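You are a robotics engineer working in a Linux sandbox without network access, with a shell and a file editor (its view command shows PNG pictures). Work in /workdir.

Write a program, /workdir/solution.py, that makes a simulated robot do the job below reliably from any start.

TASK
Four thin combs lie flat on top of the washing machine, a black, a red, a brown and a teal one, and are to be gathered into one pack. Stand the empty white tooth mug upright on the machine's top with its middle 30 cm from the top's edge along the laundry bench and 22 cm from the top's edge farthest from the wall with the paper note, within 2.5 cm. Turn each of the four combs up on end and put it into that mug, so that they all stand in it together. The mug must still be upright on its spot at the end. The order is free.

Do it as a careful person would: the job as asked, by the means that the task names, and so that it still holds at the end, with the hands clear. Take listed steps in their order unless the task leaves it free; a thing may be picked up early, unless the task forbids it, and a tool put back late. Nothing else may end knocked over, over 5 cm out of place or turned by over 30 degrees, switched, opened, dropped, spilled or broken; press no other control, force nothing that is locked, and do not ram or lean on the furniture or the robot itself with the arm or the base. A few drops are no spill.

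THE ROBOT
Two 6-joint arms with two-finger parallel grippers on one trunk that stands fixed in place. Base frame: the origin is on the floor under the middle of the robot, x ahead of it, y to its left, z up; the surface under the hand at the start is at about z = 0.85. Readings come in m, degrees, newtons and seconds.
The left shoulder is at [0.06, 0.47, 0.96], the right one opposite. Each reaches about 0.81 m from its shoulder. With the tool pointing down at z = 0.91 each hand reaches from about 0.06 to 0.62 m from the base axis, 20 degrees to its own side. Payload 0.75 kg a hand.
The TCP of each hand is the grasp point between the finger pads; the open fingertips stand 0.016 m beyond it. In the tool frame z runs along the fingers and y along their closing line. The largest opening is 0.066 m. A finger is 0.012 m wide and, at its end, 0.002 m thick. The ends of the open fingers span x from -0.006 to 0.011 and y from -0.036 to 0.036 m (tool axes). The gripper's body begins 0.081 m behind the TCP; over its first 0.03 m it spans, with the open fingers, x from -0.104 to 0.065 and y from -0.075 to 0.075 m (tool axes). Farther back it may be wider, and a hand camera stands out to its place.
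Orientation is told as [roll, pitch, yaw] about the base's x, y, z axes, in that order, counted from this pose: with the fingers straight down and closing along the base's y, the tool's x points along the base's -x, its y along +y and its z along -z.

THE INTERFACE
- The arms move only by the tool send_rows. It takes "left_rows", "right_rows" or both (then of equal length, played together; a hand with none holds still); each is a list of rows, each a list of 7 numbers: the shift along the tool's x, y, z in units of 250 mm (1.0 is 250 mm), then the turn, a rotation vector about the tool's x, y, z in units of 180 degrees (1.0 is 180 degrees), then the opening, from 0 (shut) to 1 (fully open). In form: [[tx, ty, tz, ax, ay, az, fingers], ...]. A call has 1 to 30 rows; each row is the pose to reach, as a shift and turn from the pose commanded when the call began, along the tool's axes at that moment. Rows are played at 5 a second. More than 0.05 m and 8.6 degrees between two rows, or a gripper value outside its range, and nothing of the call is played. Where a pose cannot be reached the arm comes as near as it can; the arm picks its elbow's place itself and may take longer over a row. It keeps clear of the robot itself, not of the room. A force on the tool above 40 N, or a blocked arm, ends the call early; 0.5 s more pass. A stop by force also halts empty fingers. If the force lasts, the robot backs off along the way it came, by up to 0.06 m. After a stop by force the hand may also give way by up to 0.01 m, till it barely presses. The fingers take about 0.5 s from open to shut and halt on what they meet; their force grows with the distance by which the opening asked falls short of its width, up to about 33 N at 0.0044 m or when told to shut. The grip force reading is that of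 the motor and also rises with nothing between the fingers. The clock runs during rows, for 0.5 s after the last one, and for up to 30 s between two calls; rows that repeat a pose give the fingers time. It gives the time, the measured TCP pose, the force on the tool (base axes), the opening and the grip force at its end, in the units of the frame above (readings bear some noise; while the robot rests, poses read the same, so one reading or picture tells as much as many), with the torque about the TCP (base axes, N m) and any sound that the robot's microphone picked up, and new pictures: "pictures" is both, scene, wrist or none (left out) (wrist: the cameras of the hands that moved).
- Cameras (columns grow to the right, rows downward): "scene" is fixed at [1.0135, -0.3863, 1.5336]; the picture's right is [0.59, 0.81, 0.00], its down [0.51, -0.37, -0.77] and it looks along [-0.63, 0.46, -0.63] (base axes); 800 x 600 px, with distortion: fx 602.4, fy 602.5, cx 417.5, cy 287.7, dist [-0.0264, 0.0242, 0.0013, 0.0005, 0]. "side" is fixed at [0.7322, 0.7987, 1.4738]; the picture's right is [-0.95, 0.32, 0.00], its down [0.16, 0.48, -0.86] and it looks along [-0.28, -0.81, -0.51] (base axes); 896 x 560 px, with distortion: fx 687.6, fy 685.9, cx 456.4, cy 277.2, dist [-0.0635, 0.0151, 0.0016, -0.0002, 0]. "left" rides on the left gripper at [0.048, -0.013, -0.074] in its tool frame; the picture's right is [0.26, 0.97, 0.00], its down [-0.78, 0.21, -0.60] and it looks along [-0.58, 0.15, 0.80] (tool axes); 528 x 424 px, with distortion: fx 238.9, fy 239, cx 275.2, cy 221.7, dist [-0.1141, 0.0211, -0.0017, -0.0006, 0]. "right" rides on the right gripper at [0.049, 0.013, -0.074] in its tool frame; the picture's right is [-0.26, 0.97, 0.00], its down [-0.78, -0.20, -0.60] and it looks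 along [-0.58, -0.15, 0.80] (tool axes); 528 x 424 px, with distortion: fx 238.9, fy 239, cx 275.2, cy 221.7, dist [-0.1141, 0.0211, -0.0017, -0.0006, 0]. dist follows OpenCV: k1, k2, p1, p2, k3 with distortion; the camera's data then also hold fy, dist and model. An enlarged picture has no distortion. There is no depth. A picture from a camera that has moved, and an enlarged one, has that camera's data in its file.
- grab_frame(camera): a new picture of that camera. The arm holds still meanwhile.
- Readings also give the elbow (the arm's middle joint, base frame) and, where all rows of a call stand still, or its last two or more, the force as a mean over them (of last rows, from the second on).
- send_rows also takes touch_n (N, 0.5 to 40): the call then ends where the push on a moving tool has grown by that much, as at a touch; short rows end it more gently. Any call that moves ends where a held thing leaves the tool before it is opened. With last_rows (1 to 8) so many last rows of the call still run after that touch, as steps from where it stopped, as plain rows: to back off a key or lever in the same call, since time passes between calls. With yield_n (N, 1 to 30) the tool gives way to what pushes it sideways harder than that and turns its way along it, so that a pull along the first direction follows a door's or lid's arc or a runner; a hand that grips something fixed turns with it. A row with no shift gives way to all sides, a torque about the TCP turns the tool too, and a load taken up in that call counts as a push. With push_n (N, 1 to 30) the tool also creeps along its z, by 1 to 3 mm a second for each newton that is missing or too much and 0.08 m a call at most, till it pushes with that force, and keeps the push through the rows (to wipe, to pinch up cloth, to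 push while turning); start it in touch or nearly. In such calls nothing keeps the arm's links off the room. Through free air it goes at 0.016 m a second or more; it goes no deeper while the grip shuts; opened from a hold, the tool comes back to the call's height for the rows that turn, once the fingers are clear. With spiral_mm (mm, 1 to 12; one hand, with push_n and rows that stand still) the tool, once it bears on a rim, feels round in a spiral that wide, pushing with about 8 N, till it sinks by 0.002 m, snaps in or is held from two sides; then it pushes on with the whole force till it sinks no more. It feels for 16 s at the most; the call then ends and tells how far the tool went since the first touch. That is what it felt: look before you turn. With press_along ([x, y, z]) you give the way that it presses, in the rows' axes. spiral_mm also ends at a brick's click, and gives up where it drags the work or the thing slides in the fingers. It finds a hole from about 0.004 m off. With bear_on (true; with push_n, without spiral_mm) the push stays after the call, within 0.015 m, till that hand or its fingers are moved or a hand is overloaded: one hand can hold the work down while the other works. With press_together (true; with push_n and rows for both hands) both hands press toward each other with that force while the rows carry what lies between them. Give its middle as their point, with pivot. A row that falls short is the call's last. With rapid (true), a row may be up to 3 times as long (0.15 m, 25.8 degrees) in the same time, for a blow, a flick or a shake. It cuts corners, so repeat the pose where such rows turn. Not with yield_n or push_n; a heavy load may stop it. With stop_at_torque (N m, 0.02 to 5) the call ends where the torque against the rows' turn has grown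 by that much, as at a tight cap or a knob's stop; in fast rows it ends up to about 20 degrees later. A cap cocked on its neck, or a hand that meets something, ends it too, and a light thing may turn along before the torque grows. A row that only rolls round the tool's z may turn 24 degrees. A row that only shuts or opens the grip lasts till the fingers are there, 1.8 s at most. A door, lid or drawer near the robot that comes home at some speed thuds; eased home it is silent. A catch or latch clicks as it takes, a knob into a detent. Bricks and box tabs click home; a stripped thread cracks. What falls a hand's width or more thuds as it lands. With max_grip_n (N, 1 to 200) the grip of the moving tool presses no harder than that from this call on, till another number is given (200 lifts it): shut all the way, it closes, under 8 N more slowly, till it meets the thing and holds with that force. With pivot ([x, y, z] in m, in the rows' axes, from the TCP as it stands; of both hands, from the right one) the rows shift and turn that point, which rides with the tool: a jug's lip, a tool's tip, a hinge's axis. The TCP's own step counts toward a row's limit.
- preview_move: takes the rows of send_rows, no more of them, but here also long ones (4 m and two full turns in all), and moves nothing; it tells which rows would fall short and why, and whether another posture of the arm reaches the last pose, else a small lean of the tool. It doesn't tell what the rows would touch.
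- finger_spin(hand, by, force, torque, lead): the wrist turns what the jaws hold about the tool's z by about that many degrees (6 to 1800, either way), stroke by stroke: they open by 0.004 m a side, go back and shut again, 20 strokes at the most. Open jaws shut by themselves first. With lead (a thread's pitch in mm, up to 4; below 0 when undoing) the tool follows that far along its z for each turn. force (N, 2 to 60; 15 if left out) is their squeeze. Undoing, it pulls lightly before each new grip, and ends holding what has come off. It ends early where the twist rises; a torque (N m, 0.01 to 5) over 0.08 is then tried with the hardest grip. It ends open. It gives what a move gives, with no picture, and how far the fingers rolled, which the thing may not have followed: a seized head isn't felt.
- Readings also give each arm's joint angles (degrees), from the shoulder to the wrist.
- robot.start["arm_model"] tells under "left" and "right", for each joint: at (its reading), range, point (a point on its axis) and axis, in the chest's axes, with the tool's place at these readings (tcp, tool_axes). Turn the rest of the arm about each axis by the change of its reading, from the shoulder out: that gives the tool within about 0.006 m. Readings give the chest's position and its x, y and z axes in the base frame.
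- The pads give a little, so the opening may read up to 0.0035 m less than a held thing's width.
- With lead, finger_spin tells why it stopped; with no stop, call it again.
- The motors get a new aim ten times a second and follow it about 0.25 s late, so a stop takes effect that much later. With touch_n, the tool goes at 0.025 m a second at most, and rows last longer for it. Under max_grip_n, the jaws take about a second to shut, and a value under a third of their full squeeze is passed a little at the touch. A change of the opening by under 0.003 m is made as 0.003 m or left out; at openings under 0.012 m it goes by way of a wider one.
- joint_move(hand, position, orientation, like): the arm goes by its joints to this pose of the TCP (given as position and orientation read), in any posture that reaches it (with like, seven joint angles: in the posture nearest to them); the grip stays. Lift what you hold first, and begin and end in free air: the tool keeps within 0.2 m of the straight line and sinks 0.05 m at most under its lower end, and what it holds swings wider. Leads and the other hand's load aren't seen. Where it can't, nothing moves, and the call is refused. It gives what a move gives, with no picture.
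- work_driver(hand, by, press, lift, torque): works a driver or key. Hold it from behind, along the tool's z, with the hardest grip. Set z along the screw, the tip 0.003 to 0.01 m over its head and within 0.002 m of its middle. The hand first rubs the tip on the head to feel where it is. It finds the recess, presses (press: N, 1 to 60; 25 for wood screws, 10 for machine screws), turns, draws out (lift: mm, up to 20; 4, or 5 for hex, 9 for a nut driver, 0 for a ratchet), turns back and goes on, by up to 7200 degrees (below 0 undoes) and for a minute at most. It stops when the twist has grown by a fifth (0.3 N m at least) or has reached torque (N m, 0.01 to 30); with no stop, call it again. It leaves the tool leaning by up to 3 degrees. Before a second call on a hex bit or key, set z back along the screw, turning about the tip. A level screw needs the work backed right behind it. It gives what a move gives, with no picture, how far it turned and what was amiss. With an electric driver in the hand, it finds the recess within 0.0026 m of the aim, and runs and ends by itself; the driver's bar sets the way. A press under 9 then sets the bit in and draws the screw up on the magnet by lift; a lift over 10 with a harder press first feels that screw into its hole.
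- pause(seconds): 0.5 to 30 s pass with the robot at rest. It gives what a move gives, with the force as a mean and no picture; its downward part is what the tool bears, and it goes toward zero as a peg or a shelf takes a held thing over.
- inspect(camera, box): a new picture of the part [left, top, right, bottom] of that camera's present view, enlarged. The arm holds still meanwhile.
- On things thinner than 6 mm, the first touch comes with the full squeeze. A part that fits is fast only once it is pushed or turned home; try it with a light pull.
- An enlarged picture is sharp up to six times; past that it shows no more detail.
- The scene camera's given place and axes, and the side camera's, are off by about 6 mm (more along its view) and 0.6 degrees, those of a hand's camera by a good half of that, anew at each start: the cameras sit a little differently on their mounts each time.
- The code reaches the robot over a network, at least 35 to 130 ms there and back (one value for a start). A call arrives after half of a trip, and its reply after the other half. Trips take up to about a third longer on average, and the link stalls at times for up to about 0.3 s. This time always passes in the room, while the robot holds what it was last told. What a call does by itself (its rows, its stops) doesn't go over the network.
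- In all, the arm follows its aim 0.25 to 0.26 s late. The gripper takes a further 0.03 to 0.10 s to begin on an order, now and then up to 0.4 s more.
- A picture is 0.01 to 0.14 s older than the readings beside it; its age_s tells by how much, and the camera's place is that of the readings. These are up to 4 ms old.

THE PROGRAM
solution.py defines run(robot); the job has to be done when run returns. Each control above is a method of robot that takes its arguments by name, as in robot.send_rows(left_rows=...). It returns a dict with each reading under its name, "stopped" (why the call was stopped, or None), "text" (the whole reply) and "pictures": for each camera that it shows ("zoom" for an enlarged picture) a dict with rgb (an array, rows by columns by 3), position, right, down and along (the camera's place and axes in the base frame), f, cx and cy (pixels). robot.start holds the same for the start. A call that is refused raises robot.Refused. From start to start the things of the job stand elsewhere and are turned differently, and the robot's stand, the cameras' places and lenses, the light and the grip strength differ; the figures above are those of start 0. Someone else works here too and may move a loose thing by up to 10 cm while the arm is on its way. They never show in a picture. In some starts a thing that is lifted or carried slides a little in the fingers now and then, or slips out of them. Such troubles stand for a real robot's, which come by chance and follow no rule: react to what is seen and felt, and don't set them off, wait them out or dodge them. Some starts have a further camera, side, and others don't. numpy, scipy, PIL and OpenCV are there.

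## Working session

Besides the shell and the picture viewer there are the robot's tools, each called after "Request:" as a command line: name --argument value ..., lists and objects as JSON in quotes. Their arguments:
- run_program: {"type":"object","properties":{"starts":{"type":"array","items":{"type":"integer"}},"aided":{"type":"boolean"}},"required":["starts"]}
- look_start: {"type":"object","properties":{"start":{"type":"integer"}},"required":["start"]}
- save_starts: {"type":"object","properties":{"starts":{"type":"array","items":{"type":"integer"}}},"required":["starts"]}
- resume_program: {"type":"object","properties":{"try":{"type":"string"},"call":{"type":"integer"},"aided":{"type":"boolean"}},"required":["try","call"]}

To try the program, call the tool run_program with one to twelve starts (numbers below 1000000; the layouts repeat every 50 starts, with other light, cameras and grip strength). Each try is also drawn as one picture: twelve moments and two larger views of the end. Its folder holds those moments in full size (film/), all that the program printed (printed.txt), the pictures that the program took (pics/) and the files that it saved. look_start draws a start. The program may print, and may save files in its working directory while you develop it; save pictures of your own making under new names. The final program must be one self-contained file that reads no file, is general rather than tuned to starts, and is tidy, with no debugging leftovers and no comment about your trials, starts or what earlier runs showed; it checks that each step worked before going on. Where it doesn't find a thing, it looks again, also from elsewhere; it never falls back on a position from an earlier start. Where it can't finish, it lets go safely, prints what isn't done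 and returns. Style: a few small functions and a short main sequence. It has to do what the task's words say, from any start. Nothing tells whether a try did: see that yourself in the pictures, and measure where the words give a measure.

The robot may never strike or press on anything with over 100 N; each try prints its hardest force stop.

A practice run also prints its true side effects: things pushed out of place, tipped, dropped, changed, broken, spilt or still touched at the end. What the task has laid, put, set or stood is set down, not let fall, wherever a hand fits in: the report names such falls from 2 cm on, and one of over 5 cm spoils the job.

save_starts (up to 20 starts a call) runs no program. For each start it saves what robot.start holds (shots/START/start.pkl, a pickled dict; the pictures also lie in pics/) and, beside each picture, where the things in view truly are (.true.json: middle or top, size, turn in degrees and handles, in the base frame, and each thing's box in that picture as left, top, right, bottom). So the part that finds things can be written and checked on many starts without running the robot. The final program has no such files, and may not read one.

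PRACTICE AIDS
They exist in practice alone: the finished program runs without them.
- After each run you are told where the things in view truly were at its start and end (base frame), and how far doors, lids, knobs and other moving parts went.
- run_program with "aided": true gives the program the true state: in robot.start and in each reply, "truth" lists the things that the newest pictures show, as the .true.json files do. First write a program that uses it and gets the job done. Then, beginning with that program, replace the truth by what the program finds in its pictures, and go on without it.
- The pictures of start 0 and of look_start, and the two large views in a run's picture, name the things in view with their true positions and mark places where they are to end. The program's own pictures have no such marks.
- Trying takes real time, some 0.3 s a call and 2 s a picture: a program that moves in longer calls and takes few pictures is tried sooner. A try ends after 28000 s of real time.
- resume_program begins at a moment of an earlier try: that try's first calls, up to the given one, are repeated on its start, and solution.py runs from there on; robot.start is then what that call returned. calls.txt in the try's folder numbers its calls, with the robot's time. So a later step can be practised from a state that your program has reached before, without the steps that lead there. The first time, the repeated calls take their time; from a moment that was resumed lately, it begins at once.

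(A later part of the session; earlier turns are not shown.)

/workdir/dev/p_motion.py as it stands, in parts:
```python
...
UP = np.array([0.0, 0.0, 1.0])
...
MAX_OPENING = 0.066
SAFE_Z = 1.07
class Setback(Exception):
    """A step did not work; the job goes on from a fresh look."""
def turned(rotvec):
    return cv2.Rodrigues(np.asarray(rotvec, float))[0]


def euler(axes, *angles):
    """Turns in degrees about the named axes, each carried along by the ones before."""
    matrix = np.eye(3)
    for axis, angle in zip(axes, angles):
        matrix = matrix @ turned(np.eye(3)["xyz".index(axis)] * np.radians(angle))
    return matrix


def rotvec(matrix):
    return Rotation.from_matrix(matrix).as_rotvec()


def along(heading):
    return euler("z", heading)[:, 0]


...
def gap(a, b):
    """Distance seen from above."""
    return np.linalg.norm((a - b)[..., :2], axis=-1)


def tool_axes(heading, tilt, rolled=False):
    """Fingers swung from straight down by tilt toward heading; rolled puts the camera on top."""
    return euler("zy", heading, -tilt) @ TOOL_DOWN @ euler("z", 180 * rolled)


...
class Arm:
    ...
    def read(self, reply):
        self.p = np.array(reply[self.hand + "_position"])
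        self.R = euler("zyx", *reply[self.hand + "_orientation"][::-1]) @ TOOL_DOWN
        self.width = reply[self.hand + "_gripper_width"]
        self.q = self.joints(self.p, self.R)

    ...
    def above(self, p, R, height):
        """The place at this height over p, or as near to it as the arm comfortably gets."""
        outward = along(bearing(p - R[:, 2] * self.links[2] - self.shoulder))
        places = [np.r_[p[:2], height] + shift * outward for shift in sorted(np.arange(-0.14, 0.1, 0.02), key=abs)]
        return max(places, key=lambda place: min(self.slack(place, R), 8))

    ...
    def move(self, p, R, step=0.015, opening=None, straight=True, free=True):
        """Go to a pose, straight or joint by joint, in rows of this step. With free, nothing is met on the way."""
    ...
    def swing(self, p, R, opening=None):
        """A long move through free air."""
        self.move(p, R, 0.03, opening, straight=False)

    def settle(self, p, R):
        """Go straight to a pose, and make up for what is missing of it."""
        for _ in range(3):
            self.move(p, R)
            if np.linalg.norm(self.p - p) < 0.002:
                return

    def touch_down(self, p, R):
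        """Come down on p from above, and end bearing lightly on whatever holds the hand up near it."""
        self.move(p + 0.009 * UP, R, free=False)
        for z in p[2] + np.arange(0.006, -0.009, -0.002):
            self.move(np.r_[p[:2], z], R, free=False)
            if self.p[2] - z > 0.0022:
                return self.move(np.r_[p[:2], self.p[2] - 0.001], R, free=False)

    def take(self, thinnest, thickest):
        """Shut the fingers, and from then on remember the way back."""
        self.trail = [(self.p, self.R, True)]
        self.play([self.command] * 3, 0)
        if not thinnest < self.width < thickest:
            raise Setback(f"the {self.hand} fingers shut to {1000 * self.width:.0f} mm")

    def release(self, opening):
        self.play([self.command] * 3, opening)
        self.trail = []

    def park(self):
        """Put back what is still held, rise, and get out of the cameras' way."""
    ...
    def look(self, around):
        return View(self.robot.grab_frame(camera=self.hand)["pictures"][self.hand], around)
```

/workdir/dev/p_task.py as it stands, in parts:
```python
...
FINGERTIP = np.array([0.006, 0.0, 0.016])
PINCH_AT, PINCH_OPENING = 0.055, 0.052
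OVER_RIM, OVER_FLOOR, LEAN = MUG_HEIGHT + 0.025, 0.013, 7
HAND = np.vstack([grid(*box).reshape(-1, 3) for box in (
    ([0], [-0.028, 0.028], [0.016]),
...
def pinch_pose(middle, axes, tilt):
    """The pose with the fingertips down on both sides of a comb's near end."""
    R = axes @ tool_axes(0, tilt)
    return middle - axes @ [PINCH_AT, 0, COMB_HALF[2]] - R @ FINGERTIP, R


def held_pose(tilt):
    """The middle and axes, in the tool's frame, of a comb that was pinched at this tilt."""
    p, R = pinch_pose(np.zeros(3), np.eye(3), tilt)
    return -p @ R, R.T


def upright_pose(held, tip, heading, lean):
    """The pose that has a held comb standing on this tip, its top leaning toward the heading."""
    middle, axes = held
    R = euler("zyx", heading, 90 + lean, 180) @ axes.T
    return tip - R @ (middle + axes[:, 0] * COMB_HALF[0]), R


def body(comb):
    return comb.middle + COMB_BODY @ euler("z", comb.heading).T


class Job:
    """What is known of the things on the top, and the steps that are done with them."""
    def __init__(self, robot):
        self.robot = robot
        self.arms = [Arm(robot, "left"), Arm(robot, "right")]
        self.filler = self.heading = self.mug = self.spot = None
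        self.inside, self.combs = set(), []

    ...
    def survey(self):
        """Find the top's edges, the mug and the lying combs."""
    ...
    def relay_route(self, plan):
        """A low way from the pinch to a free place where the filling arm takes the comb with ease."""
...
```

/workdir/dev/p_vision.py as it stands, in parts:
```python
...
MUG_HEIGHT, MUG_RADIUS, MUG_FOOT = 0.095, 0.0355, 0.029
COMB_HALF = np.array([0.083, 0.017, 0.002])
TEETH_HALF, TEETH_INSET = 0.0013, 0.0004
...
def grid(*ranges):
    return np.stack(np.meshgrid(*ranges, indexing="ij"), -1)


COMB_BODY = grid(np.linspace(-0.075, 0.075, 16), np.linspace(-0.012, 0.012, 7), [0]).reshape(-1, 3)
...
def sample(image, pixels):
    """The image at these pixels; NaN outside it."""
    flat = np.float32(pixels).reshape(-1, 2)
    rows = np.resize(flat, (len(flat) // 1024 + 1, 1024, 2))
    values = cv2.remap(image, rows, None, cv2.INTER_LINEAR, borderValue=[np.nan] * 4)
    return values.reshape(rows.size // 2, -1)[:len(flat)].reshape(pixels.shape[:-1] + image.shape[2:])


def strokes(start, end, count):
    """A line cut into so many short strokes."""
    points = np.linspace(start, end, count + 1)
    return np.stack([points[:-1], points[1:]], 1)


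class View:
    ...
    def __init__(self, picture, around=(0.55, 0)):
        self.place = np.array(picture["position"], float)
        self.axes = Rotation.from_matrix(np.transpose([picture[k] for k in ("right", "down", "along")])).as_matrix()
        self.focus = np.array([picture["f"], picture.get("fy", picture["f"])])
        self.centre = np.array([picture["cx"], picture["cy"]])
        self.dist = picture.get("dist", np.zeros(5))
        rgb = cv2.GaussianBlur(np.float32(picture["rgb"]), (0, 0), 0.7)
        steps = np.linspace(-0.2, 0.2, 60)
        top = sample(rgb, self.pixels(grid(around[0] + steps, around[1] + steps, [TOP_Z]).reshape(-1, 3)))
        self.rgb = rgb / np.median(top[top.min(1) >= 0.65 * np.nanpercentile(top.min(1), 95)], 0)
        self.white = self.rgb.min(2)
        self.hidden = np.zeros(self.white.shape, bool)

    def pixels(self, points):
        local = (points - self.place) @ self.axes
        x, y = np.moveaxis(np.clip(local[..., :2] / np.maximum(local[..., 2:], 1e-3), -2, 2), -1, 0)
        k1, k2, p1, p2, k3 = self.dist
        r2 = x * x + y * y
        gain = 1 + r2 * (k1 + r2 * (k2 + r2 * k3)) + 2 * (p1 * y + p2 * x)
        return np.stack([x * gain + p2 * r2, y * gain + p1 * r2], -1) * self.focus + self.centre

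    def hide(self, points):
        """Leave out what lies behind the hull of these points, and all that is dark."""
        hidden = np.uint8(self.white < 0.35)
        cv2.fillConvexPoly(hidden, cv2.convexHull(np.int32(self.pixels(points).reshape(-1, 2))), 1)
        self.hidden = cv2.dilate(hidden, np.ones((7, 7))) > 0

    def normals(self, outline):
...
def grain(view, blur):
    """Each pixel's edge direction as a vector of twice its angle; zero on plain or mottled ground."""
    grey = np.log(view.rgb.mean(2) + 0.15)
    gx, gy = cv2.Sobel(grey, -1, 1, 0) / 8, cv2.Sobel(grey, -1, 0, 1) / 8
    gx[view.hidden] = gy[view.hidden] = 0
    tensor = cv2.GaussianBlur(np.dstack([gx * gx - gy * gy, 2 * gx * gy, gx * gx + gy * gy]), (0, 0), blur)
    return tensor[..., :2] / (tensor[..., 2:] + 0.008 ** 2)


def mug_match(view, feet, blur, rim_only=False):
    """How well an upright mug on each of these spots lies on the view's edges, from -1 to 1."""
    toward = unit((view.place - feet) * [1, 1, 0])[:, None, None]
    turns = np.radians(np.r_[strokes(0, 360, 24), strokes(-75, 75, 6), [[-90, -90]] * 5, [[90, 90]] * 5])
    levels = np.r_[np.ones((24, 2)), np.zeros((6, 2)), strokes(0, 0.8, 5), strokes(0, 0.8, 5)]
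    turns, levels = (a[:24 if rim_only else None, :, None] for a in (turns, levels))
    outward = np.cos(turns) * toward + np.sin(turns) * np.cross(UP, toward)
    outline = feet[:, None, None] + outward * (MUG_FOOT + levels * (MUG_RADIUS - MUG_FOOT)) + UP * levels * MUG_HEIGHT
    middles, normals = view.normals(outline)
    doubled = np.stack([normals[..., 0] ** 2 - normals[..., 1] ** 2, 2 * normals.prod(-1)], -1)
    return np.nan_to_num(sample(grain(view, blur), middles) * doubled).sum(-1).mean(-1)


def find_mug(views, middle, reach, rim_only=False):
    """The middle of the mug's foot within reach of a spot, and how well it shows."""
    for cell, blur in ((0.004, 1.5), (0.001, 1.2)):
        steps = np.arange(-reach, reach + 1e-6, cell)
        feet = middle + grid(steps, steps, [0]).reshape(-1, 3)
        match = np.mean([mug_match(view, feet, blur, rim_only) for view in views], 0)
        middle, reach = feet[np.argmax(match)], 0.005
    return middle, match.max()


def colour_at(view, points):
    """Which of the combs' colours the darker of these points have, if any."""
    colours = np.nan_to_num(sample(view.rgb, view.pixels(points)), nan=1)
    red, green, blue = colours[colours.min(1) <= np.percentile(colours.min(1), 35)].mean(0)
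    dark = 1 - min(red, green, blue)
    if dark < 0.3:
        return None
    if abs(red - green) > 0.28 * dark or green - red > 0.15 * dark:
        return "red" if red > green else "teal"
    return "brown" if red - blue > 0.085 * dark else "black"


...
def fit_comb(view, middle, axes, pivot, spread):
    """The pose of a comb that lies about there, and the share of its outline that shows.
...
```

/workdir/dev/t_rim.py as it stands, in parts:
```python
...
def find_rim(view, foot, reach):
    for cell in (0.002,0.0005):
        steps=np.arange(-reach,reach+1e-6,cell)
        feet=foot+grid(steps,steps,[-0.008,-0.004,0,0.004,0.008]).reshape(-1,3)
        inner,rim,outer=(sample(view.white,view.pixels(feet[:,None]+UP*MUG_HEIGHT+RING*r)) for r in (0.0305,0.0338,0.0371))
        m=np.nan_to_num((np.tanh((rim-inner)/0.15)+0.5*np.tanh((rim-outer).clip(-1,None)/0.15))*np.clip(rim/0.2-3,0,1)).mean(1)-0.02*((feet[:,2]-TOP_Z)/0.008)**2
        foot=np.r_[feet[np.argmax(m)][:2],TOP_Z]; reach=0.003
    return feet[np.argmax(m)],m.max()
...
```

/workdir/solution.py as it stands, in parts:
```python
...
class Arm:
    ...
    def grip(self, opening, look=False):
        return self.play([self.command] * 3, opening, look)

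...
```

View /workdir/view/a.png

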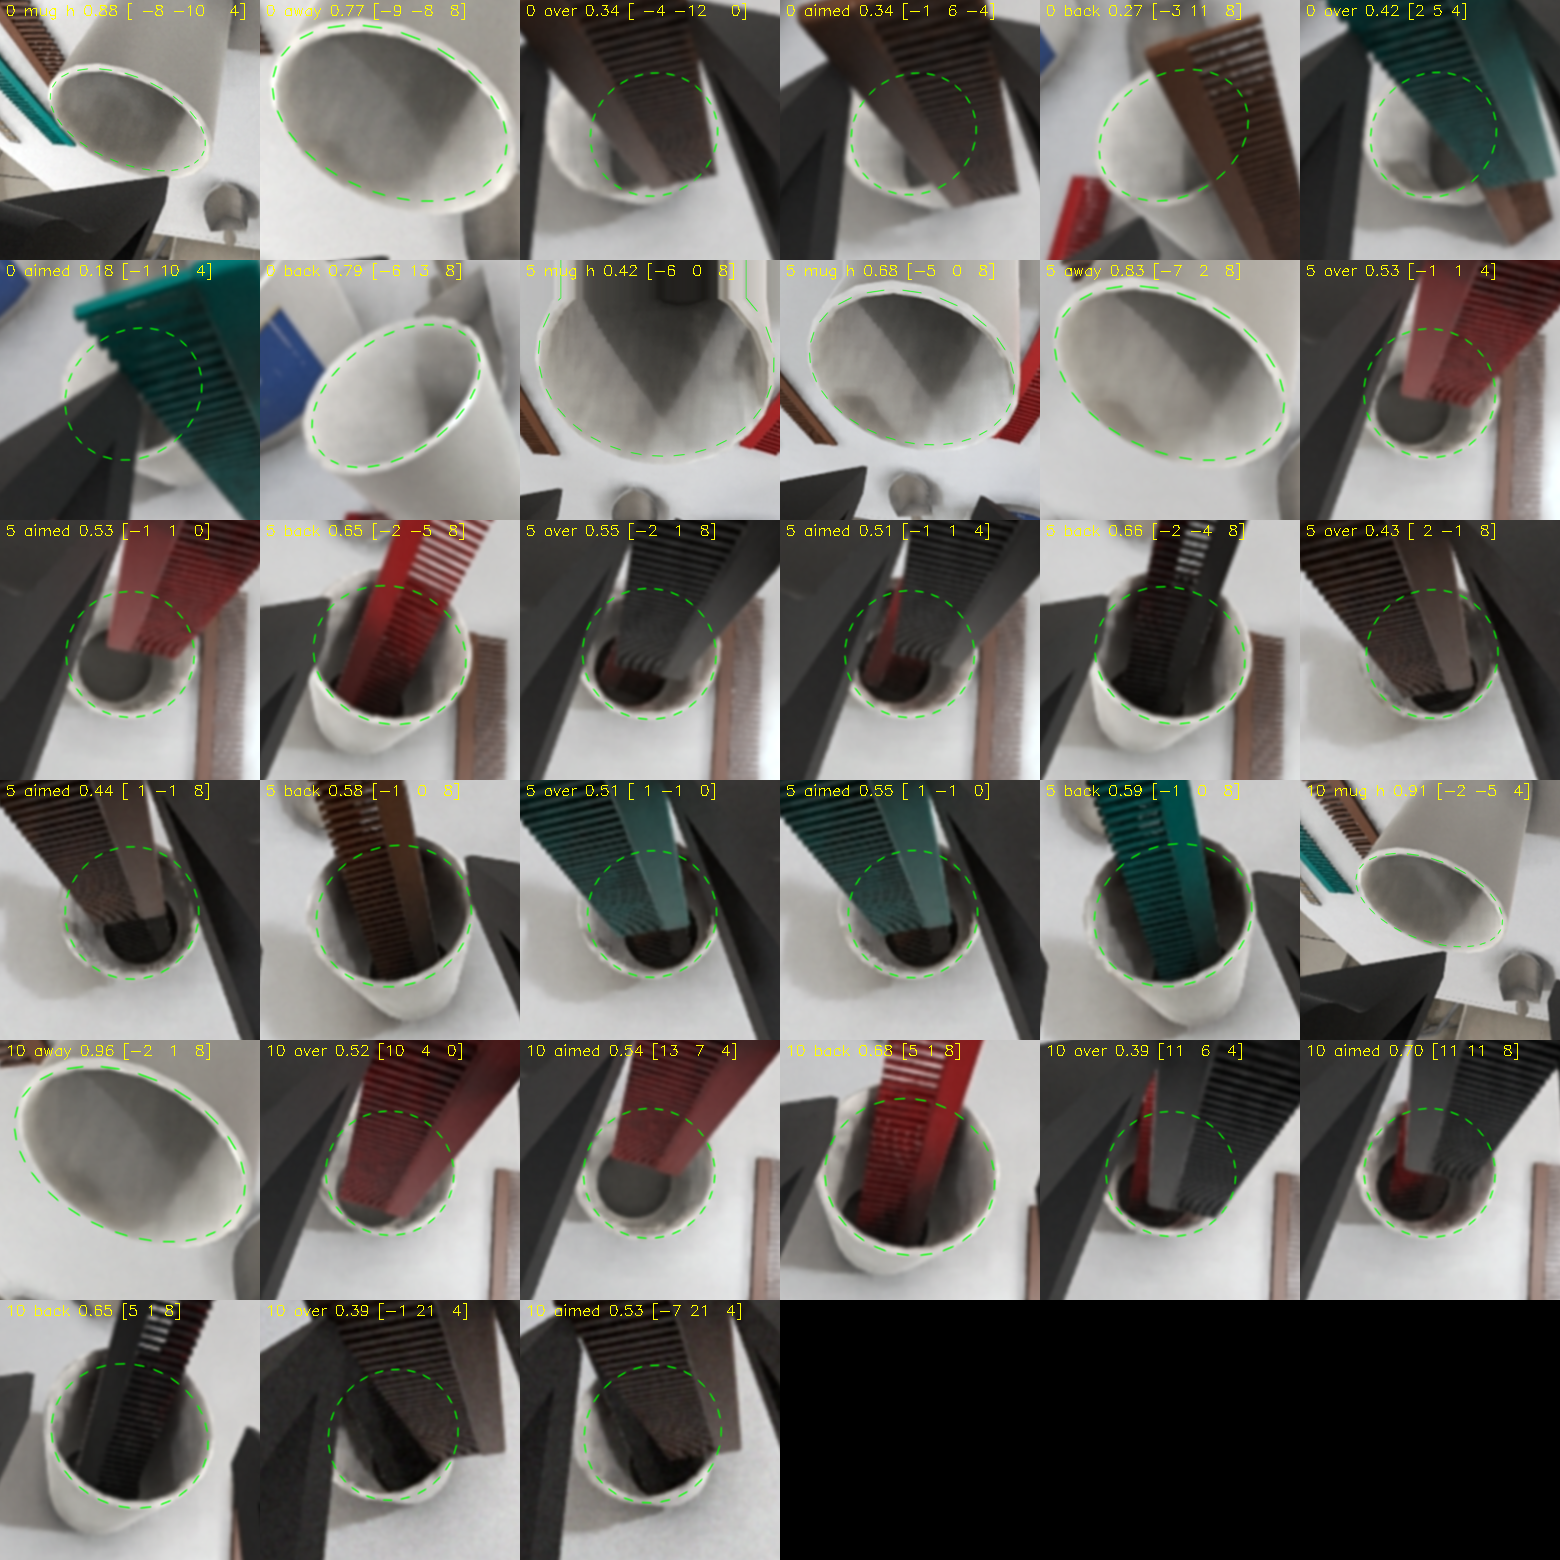

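```bash
cd /workdir/dev; python - <<'E'
s=open('p_vision.py').read()
s=s.replace('''        self.hidden = np.zeros(self.white.shape, bool)
''','')
s=s.replace('''        """Leave out what lies behind the hull of these points, and all that is dark."""
        hidden = np.uint8(self.white < 0.35)
        cv2.fillConvexPoly(hidden, cv2.convexHull(np.int32(self.pixels(points).reshape(-1, 2))), 1)
        self.hidden = cv2.dilate(hidden, np.ones((7, 7))) > 0
''','''        """Leave out what lies behind the hull of these points."""
        cv2.fillConvexPoly(self.white, cv2.convexHull(np.int32(self.pixels(points))), np.nan)
''')
s=s.replace('''    gx[view.hidden] = gy[view.hidden] = 0
''','')
s=s.replace('def mug_match(view, feet, blur, rim_only=False):','def mug_match(view, feet, blur):')
s=s.replace('''    turns = np.radians(np.r_[strokes(0, 360, 24), strokes(-75, 75, 6), [[-90, -90]] * 5, [[90, 90]] * 5])
    levels = np.r_[np.ones((24, 2)), np.zeros((6, 2)), strokes(0, 0.8, 5), strokes(0, 0.8, 5)]
    turns, levels = (a[:24 if rim_only else None, :, None] for a in (turns, levels))
''','''    turns = np.radians(np.r_[strokes(0, 360, 24), strokes(-75, 75, 6), [[-90, -90]] * 5, [[90, 90]] * 5])[..., None]
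    levels = np.r_[np.ones((24, 2)), np.zeros((6, 2)), strokes(0, 0.8, 5), strokes(0, 0.8, 5)][..., None]
''')
s=s.replace('def find_mug(views, middle, reach, rim_only=False):','def find_mug(views, middle, reach):').replace('mug_match(view, feet, blur, rim_only)','mug_match(view, feet, blur)')
s=s.replace('''def colour_at(''','''def find_rim(view, middle, reach):
    """The same for a close view from above, by the bright rim round the mug's dim inside."""
    ring = np.array([along(heading) for heading in range(0, 360, 6)])
    for cell in (0.002, 0.0005):
        steps = np.arange(-reach, reach + 1e-6, cell)
        shifts = grid(steps, steps, np.linspace(-0.008, 0.008, 5)).reshape(-1, 3)
        inner, rim, outer = (sample(view.white, view.pixels(middle + shifts[:, None] + RIM_HEIGHT * UP + radius * ring))
                             for radius in RIM_RADIUS + np.array([-0.0033, 0, 0.0033]))
        ridge = (np.tanh((rim - inner) / 0.15) + 0.5 * np.tanh((rim - outer) / 0.15)) * np.clip(5 * rim - 3, 0, 1)
        match = np.nan_to_num(ridge).mean(1) - 300 * shifts[:, 2] ** 2
        middle, reach = middle + shifts[np.argmax(match)] * [1, 1, 0], 0.003
    return middle, match.max()


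def colour_at(''')
s=s.replace('''COMB_HALF = ''','''RIM_HEIGHT, RIM_RADIUS = 0.098, 0.0345
COMB_HALF = ''',1)
open('p_vision.py','w').write(s)

s=open('p_task.py').read()
s=s.replace('''HAND = np.vstack''','''MUG_OPENING = 0.034
SEEN_FROM_AFAR = np.r_[0.012, 0.012, 0.005, np.radians([3, 3, 4])]
SEEN_CLOSE = np.r_[0.005, 0.005, 0.005, np.radians([4, 4, 4])]
HAND = np.vstack''')
s=s.replace("self.filler = self.heading = self.mug = self.spot = None","self.filler = self.heading = self.mug = self.spot = self.bias = None")
s+='''
    def sight_mug(self, view, foot, reach):
        foot, match = find_rim(view, foot, reach)
        if match < 0.3:
            raise Setback("the mug is not where it was seen")
        return foot

    def rim_grip(self):
        """An arm, and its pose from the mug's foot, for pinching the mug's wall beside any combs in it."""
        grips = []
        for arm, heading, tilt, side in product(self.arms, range(-90, 91, 15), (35, 45, 55), (90, -90)):
            wall, R = along(heading + side), tool_axes(heading, tilt, rolled=True)
            offset = 0.031 * wall - 0.004 * along(heading) + (RIM_HEIGHT - 0.006) * UP
            slack = min(arm.slack(foot + offset + rise * UP, R) for foot in (self.mug, self.spot) for rise in (0, 0.05))
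            if slack > 0 and not (self.inside and wall @ along(self.heading) > -0.4):
                grips.append((min(slack, 25) - 0.3 * abs(tilt - 45), arm, offset, R))
        if not grips:
            raise Setback("the mug is out of reach")
        return max(grips, key=lambda grip: grip[0])[1:]

    def move_mug(self):
        arm, offset, R = self.rim_grip()
        arm.swing(arm.above(self.mug + offset - 0.11 * R[:, 2], R, SAFE_Z), R, MUG_OPENING)
        foot = self.sight_mug(arm.look(self.spot), self.mug, 0.035)
        arm.settle(foot + offset + 0.04 * UP, R)
        foot = self.sight_mug(arm.look(self.spot), foot, 0.014)
        arm.settle(foot + offset + 0.03 * UP, R)
        arm.move(foot + offset, R, 0.01)
        arm.take(0.001, 0.009)
        end = arm.p + self.spot - self.mug
        arm.move(arm.p + 0.018 * UP, R, 0.01)
        arm.move(end + 0.018 * UP, R)
        arm.touch_down(end, R)
        arm.release(MUG_OPENING)
        arm.move(arm.p + 0.03 * UP, R)

    def sight_spot(self):
        """Learn how far the filling arm's own idea of the mug's place is from the room's cameras'."""
        arm = self.filler
        p, R = upright_pose(held_pose(30), self.mug + OVER_RIM * UP, self.heading, 0)
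        arm.swing(p - 0.04 * along(self.heading), R, MAX_OPENING)
        arm.move(p, R)
        self.bias = self.sight_mug(arm.look(self.spot), self.mug, 0.035) - self.mug

    def pinch(self, plan):
        """Take a lying comb by its long edges, and lift it a little."""
        arm, middle, axes = plan.arm, plan.comb.middle, euler("z", plan.heading)
        p, R = pinch_pose(middle, axes, plan.tilt)
        arm.swing(arm.above(p - 0.09 * R[:, 2], R, SAFE_Z), R, PINCH_OPENING)
        for back, spread in ((0.09, SEEN_FROM_AFAR), (0.04, SEEN_CLOSE)):
            arm.move(p - back * R[:, 2], R)
            middle, axes, share = fit_comb(arm.look(self.spot), middle, axes, arm.p, spread)
            if share < 0.7:
                raise Setback(f"the {plan.comb.colour} comb is not where it was seen")
            p, R = pinch_pose(middle, axes, plan.tilt)
            level = turned(np.cross(axes[:, 2], UP))
            middle, p = (arm.p + level @ (place - arm.p) for place in (middle, p))
        arm.move(p + 0.02 * UP, R)
        arm.touch_down(p, R)
        arm.take(0.028, 0.037)
        arm.move(arm.p + 0.035 * UP, R)

    def relay(self, plan, route):
        """Lay a comb where the filling arm gets it."""
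        nominal = pinch_pose(plan.comb.middle, euler("z", plan.heading), plan.tilt)
        self.pinch(plan)
        arm = plan.arm
        drop, error = arm.trail[0][0][2] - nominal[0][2], nominal[1].T @ arm.R
        for p, R in route:
            arm.move(p + drop * UP, R @ error, 0.025)
        arm.touch_down(p + (drop - 0.035) * UP, R @ error)
        arm.release(PINCH_OPENING)

    def sight_held(self, arm, held):
        """Turn the held comb up on end short of the mug, and see how it sits in the fingers."""
        for back, aside in ((0.11, 0), (0.11, 0.05), (0.11, -0.05), (0.16, 0)):
            tip = self.mug + euler("z", self.heading) @ [-back, aside, OVER_RIM]
            p, R = upright_pose(held, tip, self.heading, 0)
            if abs(arm.q[5]) < 90 or R[:, 0] @ arm.R[:, 0] < 0:
                arm.swing(p, R @ euler("z", 180))
            arm.swing(p, R)
            middle, axes, share = fit_comb(arm.look(self.spot), arm.p + arm.R @ held[0], arm.R @ held[1],
                                           arm.p + arm.R @ FINGERTIP, SEEN_CLOSE)
            if share > 0.75:
                return (middle - arm.p) @ arm.R, arm.R.T @ axes
        raise Setback("the comb is not seen in the fingers")

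    def stand_comb(self, plan):
        """Pick up a comb and stand it in the mug, leaning away from the hand on those before it."""
        self.pinch(plan)
        arm, ahead = plan.arm, along(self.heading)
        arm.move(arm.above(arm.p, arm.R, SAFE_Z), arm.R, 0.03)
        held = self.sight_held(arm, held_pose(plan.tilt))
        foot, aim = self.mug + self.bias, -(0.004 + 0.003 * len(self.inside)) * ahead
        arm.settle(*upright_pose(held, foot + aim + OVER_RIM * UP, self.heading, 0))
        view = arm.look(self.spot)
        view.hide(arm.p + (held[0] + COMB_BODY * [1.15, 1.6, 1] @ held[1].T) @ arm.R.T)
        foot = self.sight_mug(view, foot, 0.014)
        for share in np.linspace(0, 1, 4):
            height = OVER_RIM + share * (OVER_FLOOR - OVER_RIM)
            arm.move(*upright_pose(held, foot + aim + height * UP, self.heading, share * LEAN), 0.01)
        arm.release(0.046)
        self.inside.add(plan.comb.colour)
        arm.move(arm.p - 0.05 * ahead + 0.04 * UP, arm.R)
        arm.look(self.spot)

    def step(self):
        """Do the next thing that is due; False where nothing is."""
        placed = gap(self.mug, self.spot) < (0.016 if self.inside else 0.01)
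        in_way = [comb for comb in self.combs if gap(body(comb), self.spot).min() < 0.04]
        if not placed and not in_way:
            self.move_mug()
            return True
        if not self.combs:
            return False
        if placed and self.bias is None:
            self.sight_spot()
        plans = filter(None, map(self.plan, self.combs if placed else in_way))
        for plan in sorted(plans, key=lambda plan: -plan.merit):
            if plan.direct and placed:
                self.stand_comb(plan)
                return True
            route = self.relay_route(plan)
            if route:
                self.relay(plan, route)
                return True
        raise Setback("no way is found to get at the combs")


def run(robot):
    job = Job(robot)
    for _ in range(14):
        try:
            job.park()
            job.survey()
            if not job.step():
                break
        except (Setback, robot.Refused) as why:
            print("Looking again:", why)
    job.park()
    print("inside", job.inside, "mug off", gap(job.mug, job.spot))
'''
open('p_task.py','w').write(s)
E
cat > dbg.py <<'E'


# ======== development only
import pickle, sys, traceback
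np.set_printoptions(precision=3, suppress=True, linewidth=200)
LOG = []; NOW = {}
def mm(v): return np.round(np.asarray(v) * 1000, 1)
def caller():
    f = sys._getframe(2); names = []
    while f and len(names) < 3:
        if not f.f_code.co_name.startswith(('_', '<', 'dbg')): names.append(f.f_code.co_name)
        f = f.f_back
    return '<'.join(n for n in names if n not in ('step', 'run'))
def wrap(owner, name, after):
    old = owner[name] if isinstance(owner, dict) else getattr(owner, name)
    def dbg(*a, **k):
        out = old(*a, **k); after(out, *a, **k); return out
    owner.__setitem__(name, dbg) if isinstance(owner, dict) else setattr(owner, name, dbg)
def _moved(out, arm, p, R, *a, **k):
    r = NOW['r']; h = arm.hand
    print(f"  . {caller()} {h[0]} t{r['time_s']:.0f}", arm.p, 'e', mm(arm.p - p), np.round(np.degrees(rotvec(arm.R @ R.T)), 1), 'F', r[h + '_ft_force'], 'w', arm.width, 'sl %.0f' % arm.slack(p, R))
wrap(Arm, 'move', _moved)
wrap(Arm, 'take', lambda out, arm, *a: print('  take', arm.width, NOW['r'][arm.hand + '_finger_force']))
def _fit(out, view, middle, axes, pivot, spread):
    print('  fit', caller(), 'share %.2f' % out[2], 'shift', mm(out[0] - middle), 'rot', np.round(np.degrees(rotvec(axes.T @ out[1])), 1), 'pic', len(LOG) - 1)
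    LOG[-1]['fit'] = (middle, axes, pivot, spread, out)
wrap(globals(), 'fit_comb', _fit)
def _rim(out, view, middle, reach):
    print('  rim', caller(), 'match %.2f' % out[1], 'shift', mm(out[0] - middle), 'pic', len(LOG) - 1); LOG[-1]['rim'] = (middle, reach, out)
wrap(globals(), 'find_rim', _rim)
def _survey(out, J):
    print(f"SURVEY t{NOW['r']['time_s']:.0f} spot", J.spot[:2], 'mug', None if J.mug is None else mm((J.mug - J.spot)[:2]), [f'{c.colour} {c.match:.2f} {c.middle[0]:.3f},{c.middle[1]:.3f} {c.heading:.0f}' for c in J.combs], sorted(J.inside), 'pic', len(LOG) - 1)
    tr = [t for e in LOG[-2:] for t in e['r'].get('truth', []) if t['name'] in ('comb', 'tooth mug')]
    if tr: print('   true', sorted({f"{t['name'][-4:]} {t['centre']} y{t['yaw']:.0f} t{t['tilt']:.0f} f{t['foot_top_z'][0]}" for t in tr}))
wrap(Job, 'survey', _survey)
_pinch = Job.pinch
def dbg_pinch(J, plan):
    print('PINCH', plan.comb.colour, plan.arm.hand, 'heading %.0f tilt %d merit %.0f' % (plan.heading, plan.tilt, plan.merit), 'direct' if plan.direct else 'relay'); return _pinch(J, plan)
Job.pinch = dbg_pinch
class Spy:
    def __init__(self, robot): self._r = robot; NOW['r'] = robot.start
    def __getattr__(self, name):
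        a = getattr(self._r, name)
        if name not in ('send_rows', 'grab_frame', 'inspect', 'pause'): return a
        def call(**k):
            r = NOW['r'] = a(**k)
            if r.get('stopped'): print('  STOPPED', r['text'][:420].replace('\n', ' | '))
            if 'sound' in r['text'] or 'heard' in r['text']: print('  SOUND', [l for l in r['text'].split('\n') if 'sound' in l or 'heard' in l])
            if r.get('pictures'):
                J = NOW.get('J'); pics = {c: dict(p, rgb=cv2.imencode('.jpg', p['rgb'], [1, 97])[1]) for c, p in r['pictures'].items()}
                LOG.append(dict(tag=caller(), r=dict(r, pictures=pics), job=J and {k: getattr(J, k, None) for k in ('mug', 'spot', 'bias', 'heading')}, inside=J and set(J.inside)))
            return r
        return call
wrap(Job, '__init__', lambda out, J, r: NOW.__setitem__('J', J))
_run = run
def run(robot):
    try: _run(Spy(robot))
    finally: pickle.dump(LOG, open('log.pkl', 'wb'))
E
cat > build.sh <<'E'
cd /workdir/dev; cat p_motion.py p_vision.py p_task.py > ../solution.py; [ "$1" = dbg ] && cat dbg.py >> ../solution.py; python -c "import ast;ast.parse(open('/workdir/solution.py').read())"; wc -l ../solution.py
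E
sh build.sh dbg
```

```text
774 ../solution.py
```

Request:
run_program --starts '[0]' --aided true

```text
start 0: the program crashed; ended at 6 s after 4 calls; force stops 0; side effects: none; picture: runs/008_start0/film.png
truly, at the start (base frame, m): tooth mug middle [0.392, 0.061, 0.899], turned 72.0 degrees; washing machine top top [0.6, 0.16, 0.85], turned -90.0 degrees; comb middle [0.465, -0.12, 0.852], turned 0.0 degrees; comb middle [0.444, -0.06, 0.852], turned 179.0 degrees; comb middle [0.478, 0.181, 0.852], turned -23.0 degrees; comb middle [0.484, 0.268, 0.852], turned 178.0 degrees; wristwatch middle [0.498, -0.187, 0.855], turned 170.0 degrees
truly, at the end (base frame, m): tooth mug middle [0.392, 0.061, 0.899], turned 72.0 degrees; washing machine top top [0.6, 0.16, 0.85], turned -90.0 degrees; comb middle [0.465, -0.12, 0.852], turned 0.0 degrees; comb middle [0.444, -0.06, 0.852], turned 179.0 degrees; comb middle [0.478, 0.181, 0.852], turned -23.0 degrees; comb middle [0.484, 0.268, 0.852], turned 178.0 degrees; wristwatch middle [0.498, -0.187, 0.855], turned 170.0 degrees; cleaning cloth middle [0.337, 0.558, 0.851], its own corners [[0.221, 0.667, 0.851], [0.227, 0.449, 0.851], [0.447, 0.454, 0.851], [0.441, 0.672, 0.851]], 100% lying open
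  . swing<park<park l t3 [0.171 0.251 1.119] e [ 0.5  1.4 -0.8] [ 0.1 -0.8  0. ] F [4.4, -7.2, 9.3] w 0.0659 sl 35
  . swing<park<park r t6 [ 0.172 -0.253  1.12 ] e [ 1.7 -2.9 -0.4] [ 0.1 -0.7 -0.1] F [5.3, 6.1, 8.5] w 0.0659 sl 35
Traceback (most recent call last):
  File "solution.py", line 773, in run
    try: _run(Spy(robot))
         ~~~~^^^^^^^^^^^^
  File "solution.py", line 710, in run
    job.survey()
    ~~~~~~~~~~^^
  File "solution.py", line 733, in dbg
    out = old(*a, **k); after(out, *a, **k); return out
                        ~~~~~^^^^^^^^^^^^^^
  File "solution.py", line 748, in _survey
    print(f"SURVEY t{NOW['r']['time_s']:.0f} spot", J.spot[:2], 'mug', None if J.mug is None else mm((J.mug - J.spot)[:2]), [f'{c.colour} {c.match:.2f} {c.middle[0]:.3f},{c.middle[1]:.3f} {c.heading:.0f}' for c in J.combs], sorted(J.inside), 'pic', len(LOG) - 1)
                     ~~~~~~~~^^^^^^^^^^
KeyError: 'time_s'
```

```bash
cd /workdir/dev; sed -i "s/            r = NOW\['r'\] = a(\*\*k)/            r = a(**k); NOW['r'] = {**NOW['r'], **r}/; s/r=dict(r, pictures=pics)/r=dict(NOW['r'], pictures=pics)/" dbg.py; sh build.sh dbg
```

```text
774 ../solution.py
```

Request:
run_program --starts '[0]' --aided true

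```text
start 0: the program ran to its end; ended at 330 s after 198 calls; force stops 0; side effects: none; picture: runs/009_start0/film.png
truly, at the start (base frame, m): tooth mug middle [0.392, 0.061, 0.899], turned 72.0 degrees; washing machine top top [0.6, 0.16, 0.85], turned -90.0 degrees; comb middle [0.465, -0.12, 0.852], turned 0.0 degrees; comb middle [0.444, -0.06, 0.852], turned 179.0 degrees; comb middle [0.478, 0.181, 0.852], turned -23.0 degrees; comb middle [0.484, 0.268, 0.852], turned 178.0 degrees; wristwatch middle [0.498, -0.187, 0.855], turned 170.0 degrees
truly, at the end (base frame, m): tooth mug middle [0.479, 0.044, 0.899], turned 80.0 degrees; washing machine top top [0.6, 0.16, 0.85], turned -90.0 degrees; comb middle [0.485, 0.04, 0.934], turned -29.0 degrees; comb middle [0.489, 0.036, 0.934], turned -29.0 degrees; comb middle [0.493, 0.035, 0.934], turned 151.0 degrees; comb middle [0.497, 0.033, 0.934], turned -29.0 degrees; wristwatch middle [0.498, -0.187, 0.855], turned 170.0 degrees; cleaning cloth middle [0.337, 0.558, 0.851], its own corners [[0.221, 0.667, 0.851], [0.227, 0.449, 0.851], [0.447, 0.454, 0.851], [0.441, 0.672, 0.851]], 100% lying open
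-0.6 -0.4] F [1.6, 1.1, 5.5] w 0.0517 sl 25
  . touch_down<pinch<stand_comb l t289 [0.338 0.087 0.868] e [ 1.6 -1.3  2.6] [-0.1 -0.9 -0.5] F [5.1, -0.3, 13.1] w 0.0521 sl 25
  . touch_down<pinch<stand_comb l t290 [0.337 0.088 0.867] e [-0.2 -0.1  0.7] [ 0.3 -0.1 -0.4] F [-6.7, 6.7, 3.5] w 0.0512 sl 25
  take 0.0328 33.1
  . pinch<stand_comb l t293 [0.332 0.088 0.893] e [-2.1  0.8 -9.3] [0.8 1.4 0.1] F [-0.1, 1.9, -9.1] w 0.0328 sl 30
  . stand_comb l t295 [0.331 0.087 1.07 ] e [-0.6 -0.6 -0.1] [-0.1 -0.1 -0.1] F [-1.0, 0.1, -9.6] w 0.0328 sl 54
  . swing<sight_held<stand_comb l t299 [0.375 0.1   1.114] e [-0.4 -1.   2.8] [-0.7 -0.1  0. ] F [7.6, -13.6, 4.0] w 0.0328 sl 26
  . swing<sight_held<stand_comb l t307 [0.375 0.102 1.109] e [-0.4  0.8 -2.3] [ 0.7 -0.2  0.2] F [-0.8, -1.9, 4.7] w 0.0328 sl 26
  fit sight_held<stand_comb share 0.89 shift [ 8.7 -3.2 -4.1] rot [-0.3  3.4 -0.5] pic 34
  . settle<stand_comb l t310 [0.451 0.052 1.116] e [-2.3 -2.1 -0.2] [ 0.5 -0.9 -0.6] F [-9.9, 13.4, -7.1] w 0.0328 sl 28
  . settle<stand_comb l t311 [0.454 0.054 1.117] e [ 1.  -0.3  0.6] [ 0.   0.2 -0.1] F [-8.5, 11.3, -6.5] w 0.0328 sl 28
  rim sight_mug<stand_comb match 0.42 shift [-0.5  1.   0. ] pic 35
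  . stand_comb l t312 [0.453 0.053 1.115] e [ 1.1 -1.6 -1.4] [ 0.2  0.1 -0.1] F [11.7, -15.4, 5.5] w 0.0328 sl 28
  . stand_comb l t314 [0.457 0.052 1.081] e [-0.1  0.2 -0.1] [-0.1 -0.   0. ] F [-0.8, 0.6, 4.1] w 0.0328 sl 26
  . stand_comb l t315 [0.464 0.05  1.048] e [0.9 0.8 1.5] [0.  0.1 0.2] F [2.2, -3.4, 7.2] w 0.0328 sl 24
  . stand_comb l t317 [0.466 0.046 1.01 ] e [-1.6 -0.4 -1. ] [ 0.1  0.1 -0.4] F [1.5, -2.5, 6.2] w 0.0328 sl 22
  . stand_comb l t320 [0.424 0.07  1.047] e [ 0.4 -1.  -1.1] [ 0.5  0.1 -0. ] F [10.8, -13.7, 0.6] w 0.0458 sl 26
  . park<park l t322 [0.423 0.069 1.077] e [-0.7 -1.1  0.5] [-0.4 -0.2 -0.3] F [-0.7, 1.1, -9.6] w 0.0458 sl 30
  . park<park l t323 [0.422 0.07  1.067] e [-1.2  0.8 -3.2] [ 0.2 -0.  -0.4] F [0.6, -1.9, 6.0] w 0.0458 sl 29
  . swing<park<park l t330 [0.171 0.25  1.126] e [1.2 0.2 6.4] [-1.8 -1.6 -0.5] F [4.4, -8.4, 6.8] w 0.0657 sl 35
SURVEY t330 spot [0.484 0.042] mug [-1. -4.] [] ['black', 'brown', 'red', 'teal'] pic 38
   true [' mug [0.479, 0.044, 0.899] y80 t0 f0.85', 'comb [0.485, 0.04, 0.934] y-29 t73 f0.854', 'comb [0.489, 0.036, 0.934] y-29 t73 f0.854', 'comb [0.493, 0.035, 0.934] y151 t73 f0.854', 'comb [0.497, 0.033, 0.934] y-29 t73 f0.854']
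inside {'red', 'brown', 'black', 'teal'} mug off 0.004123105625617395
```

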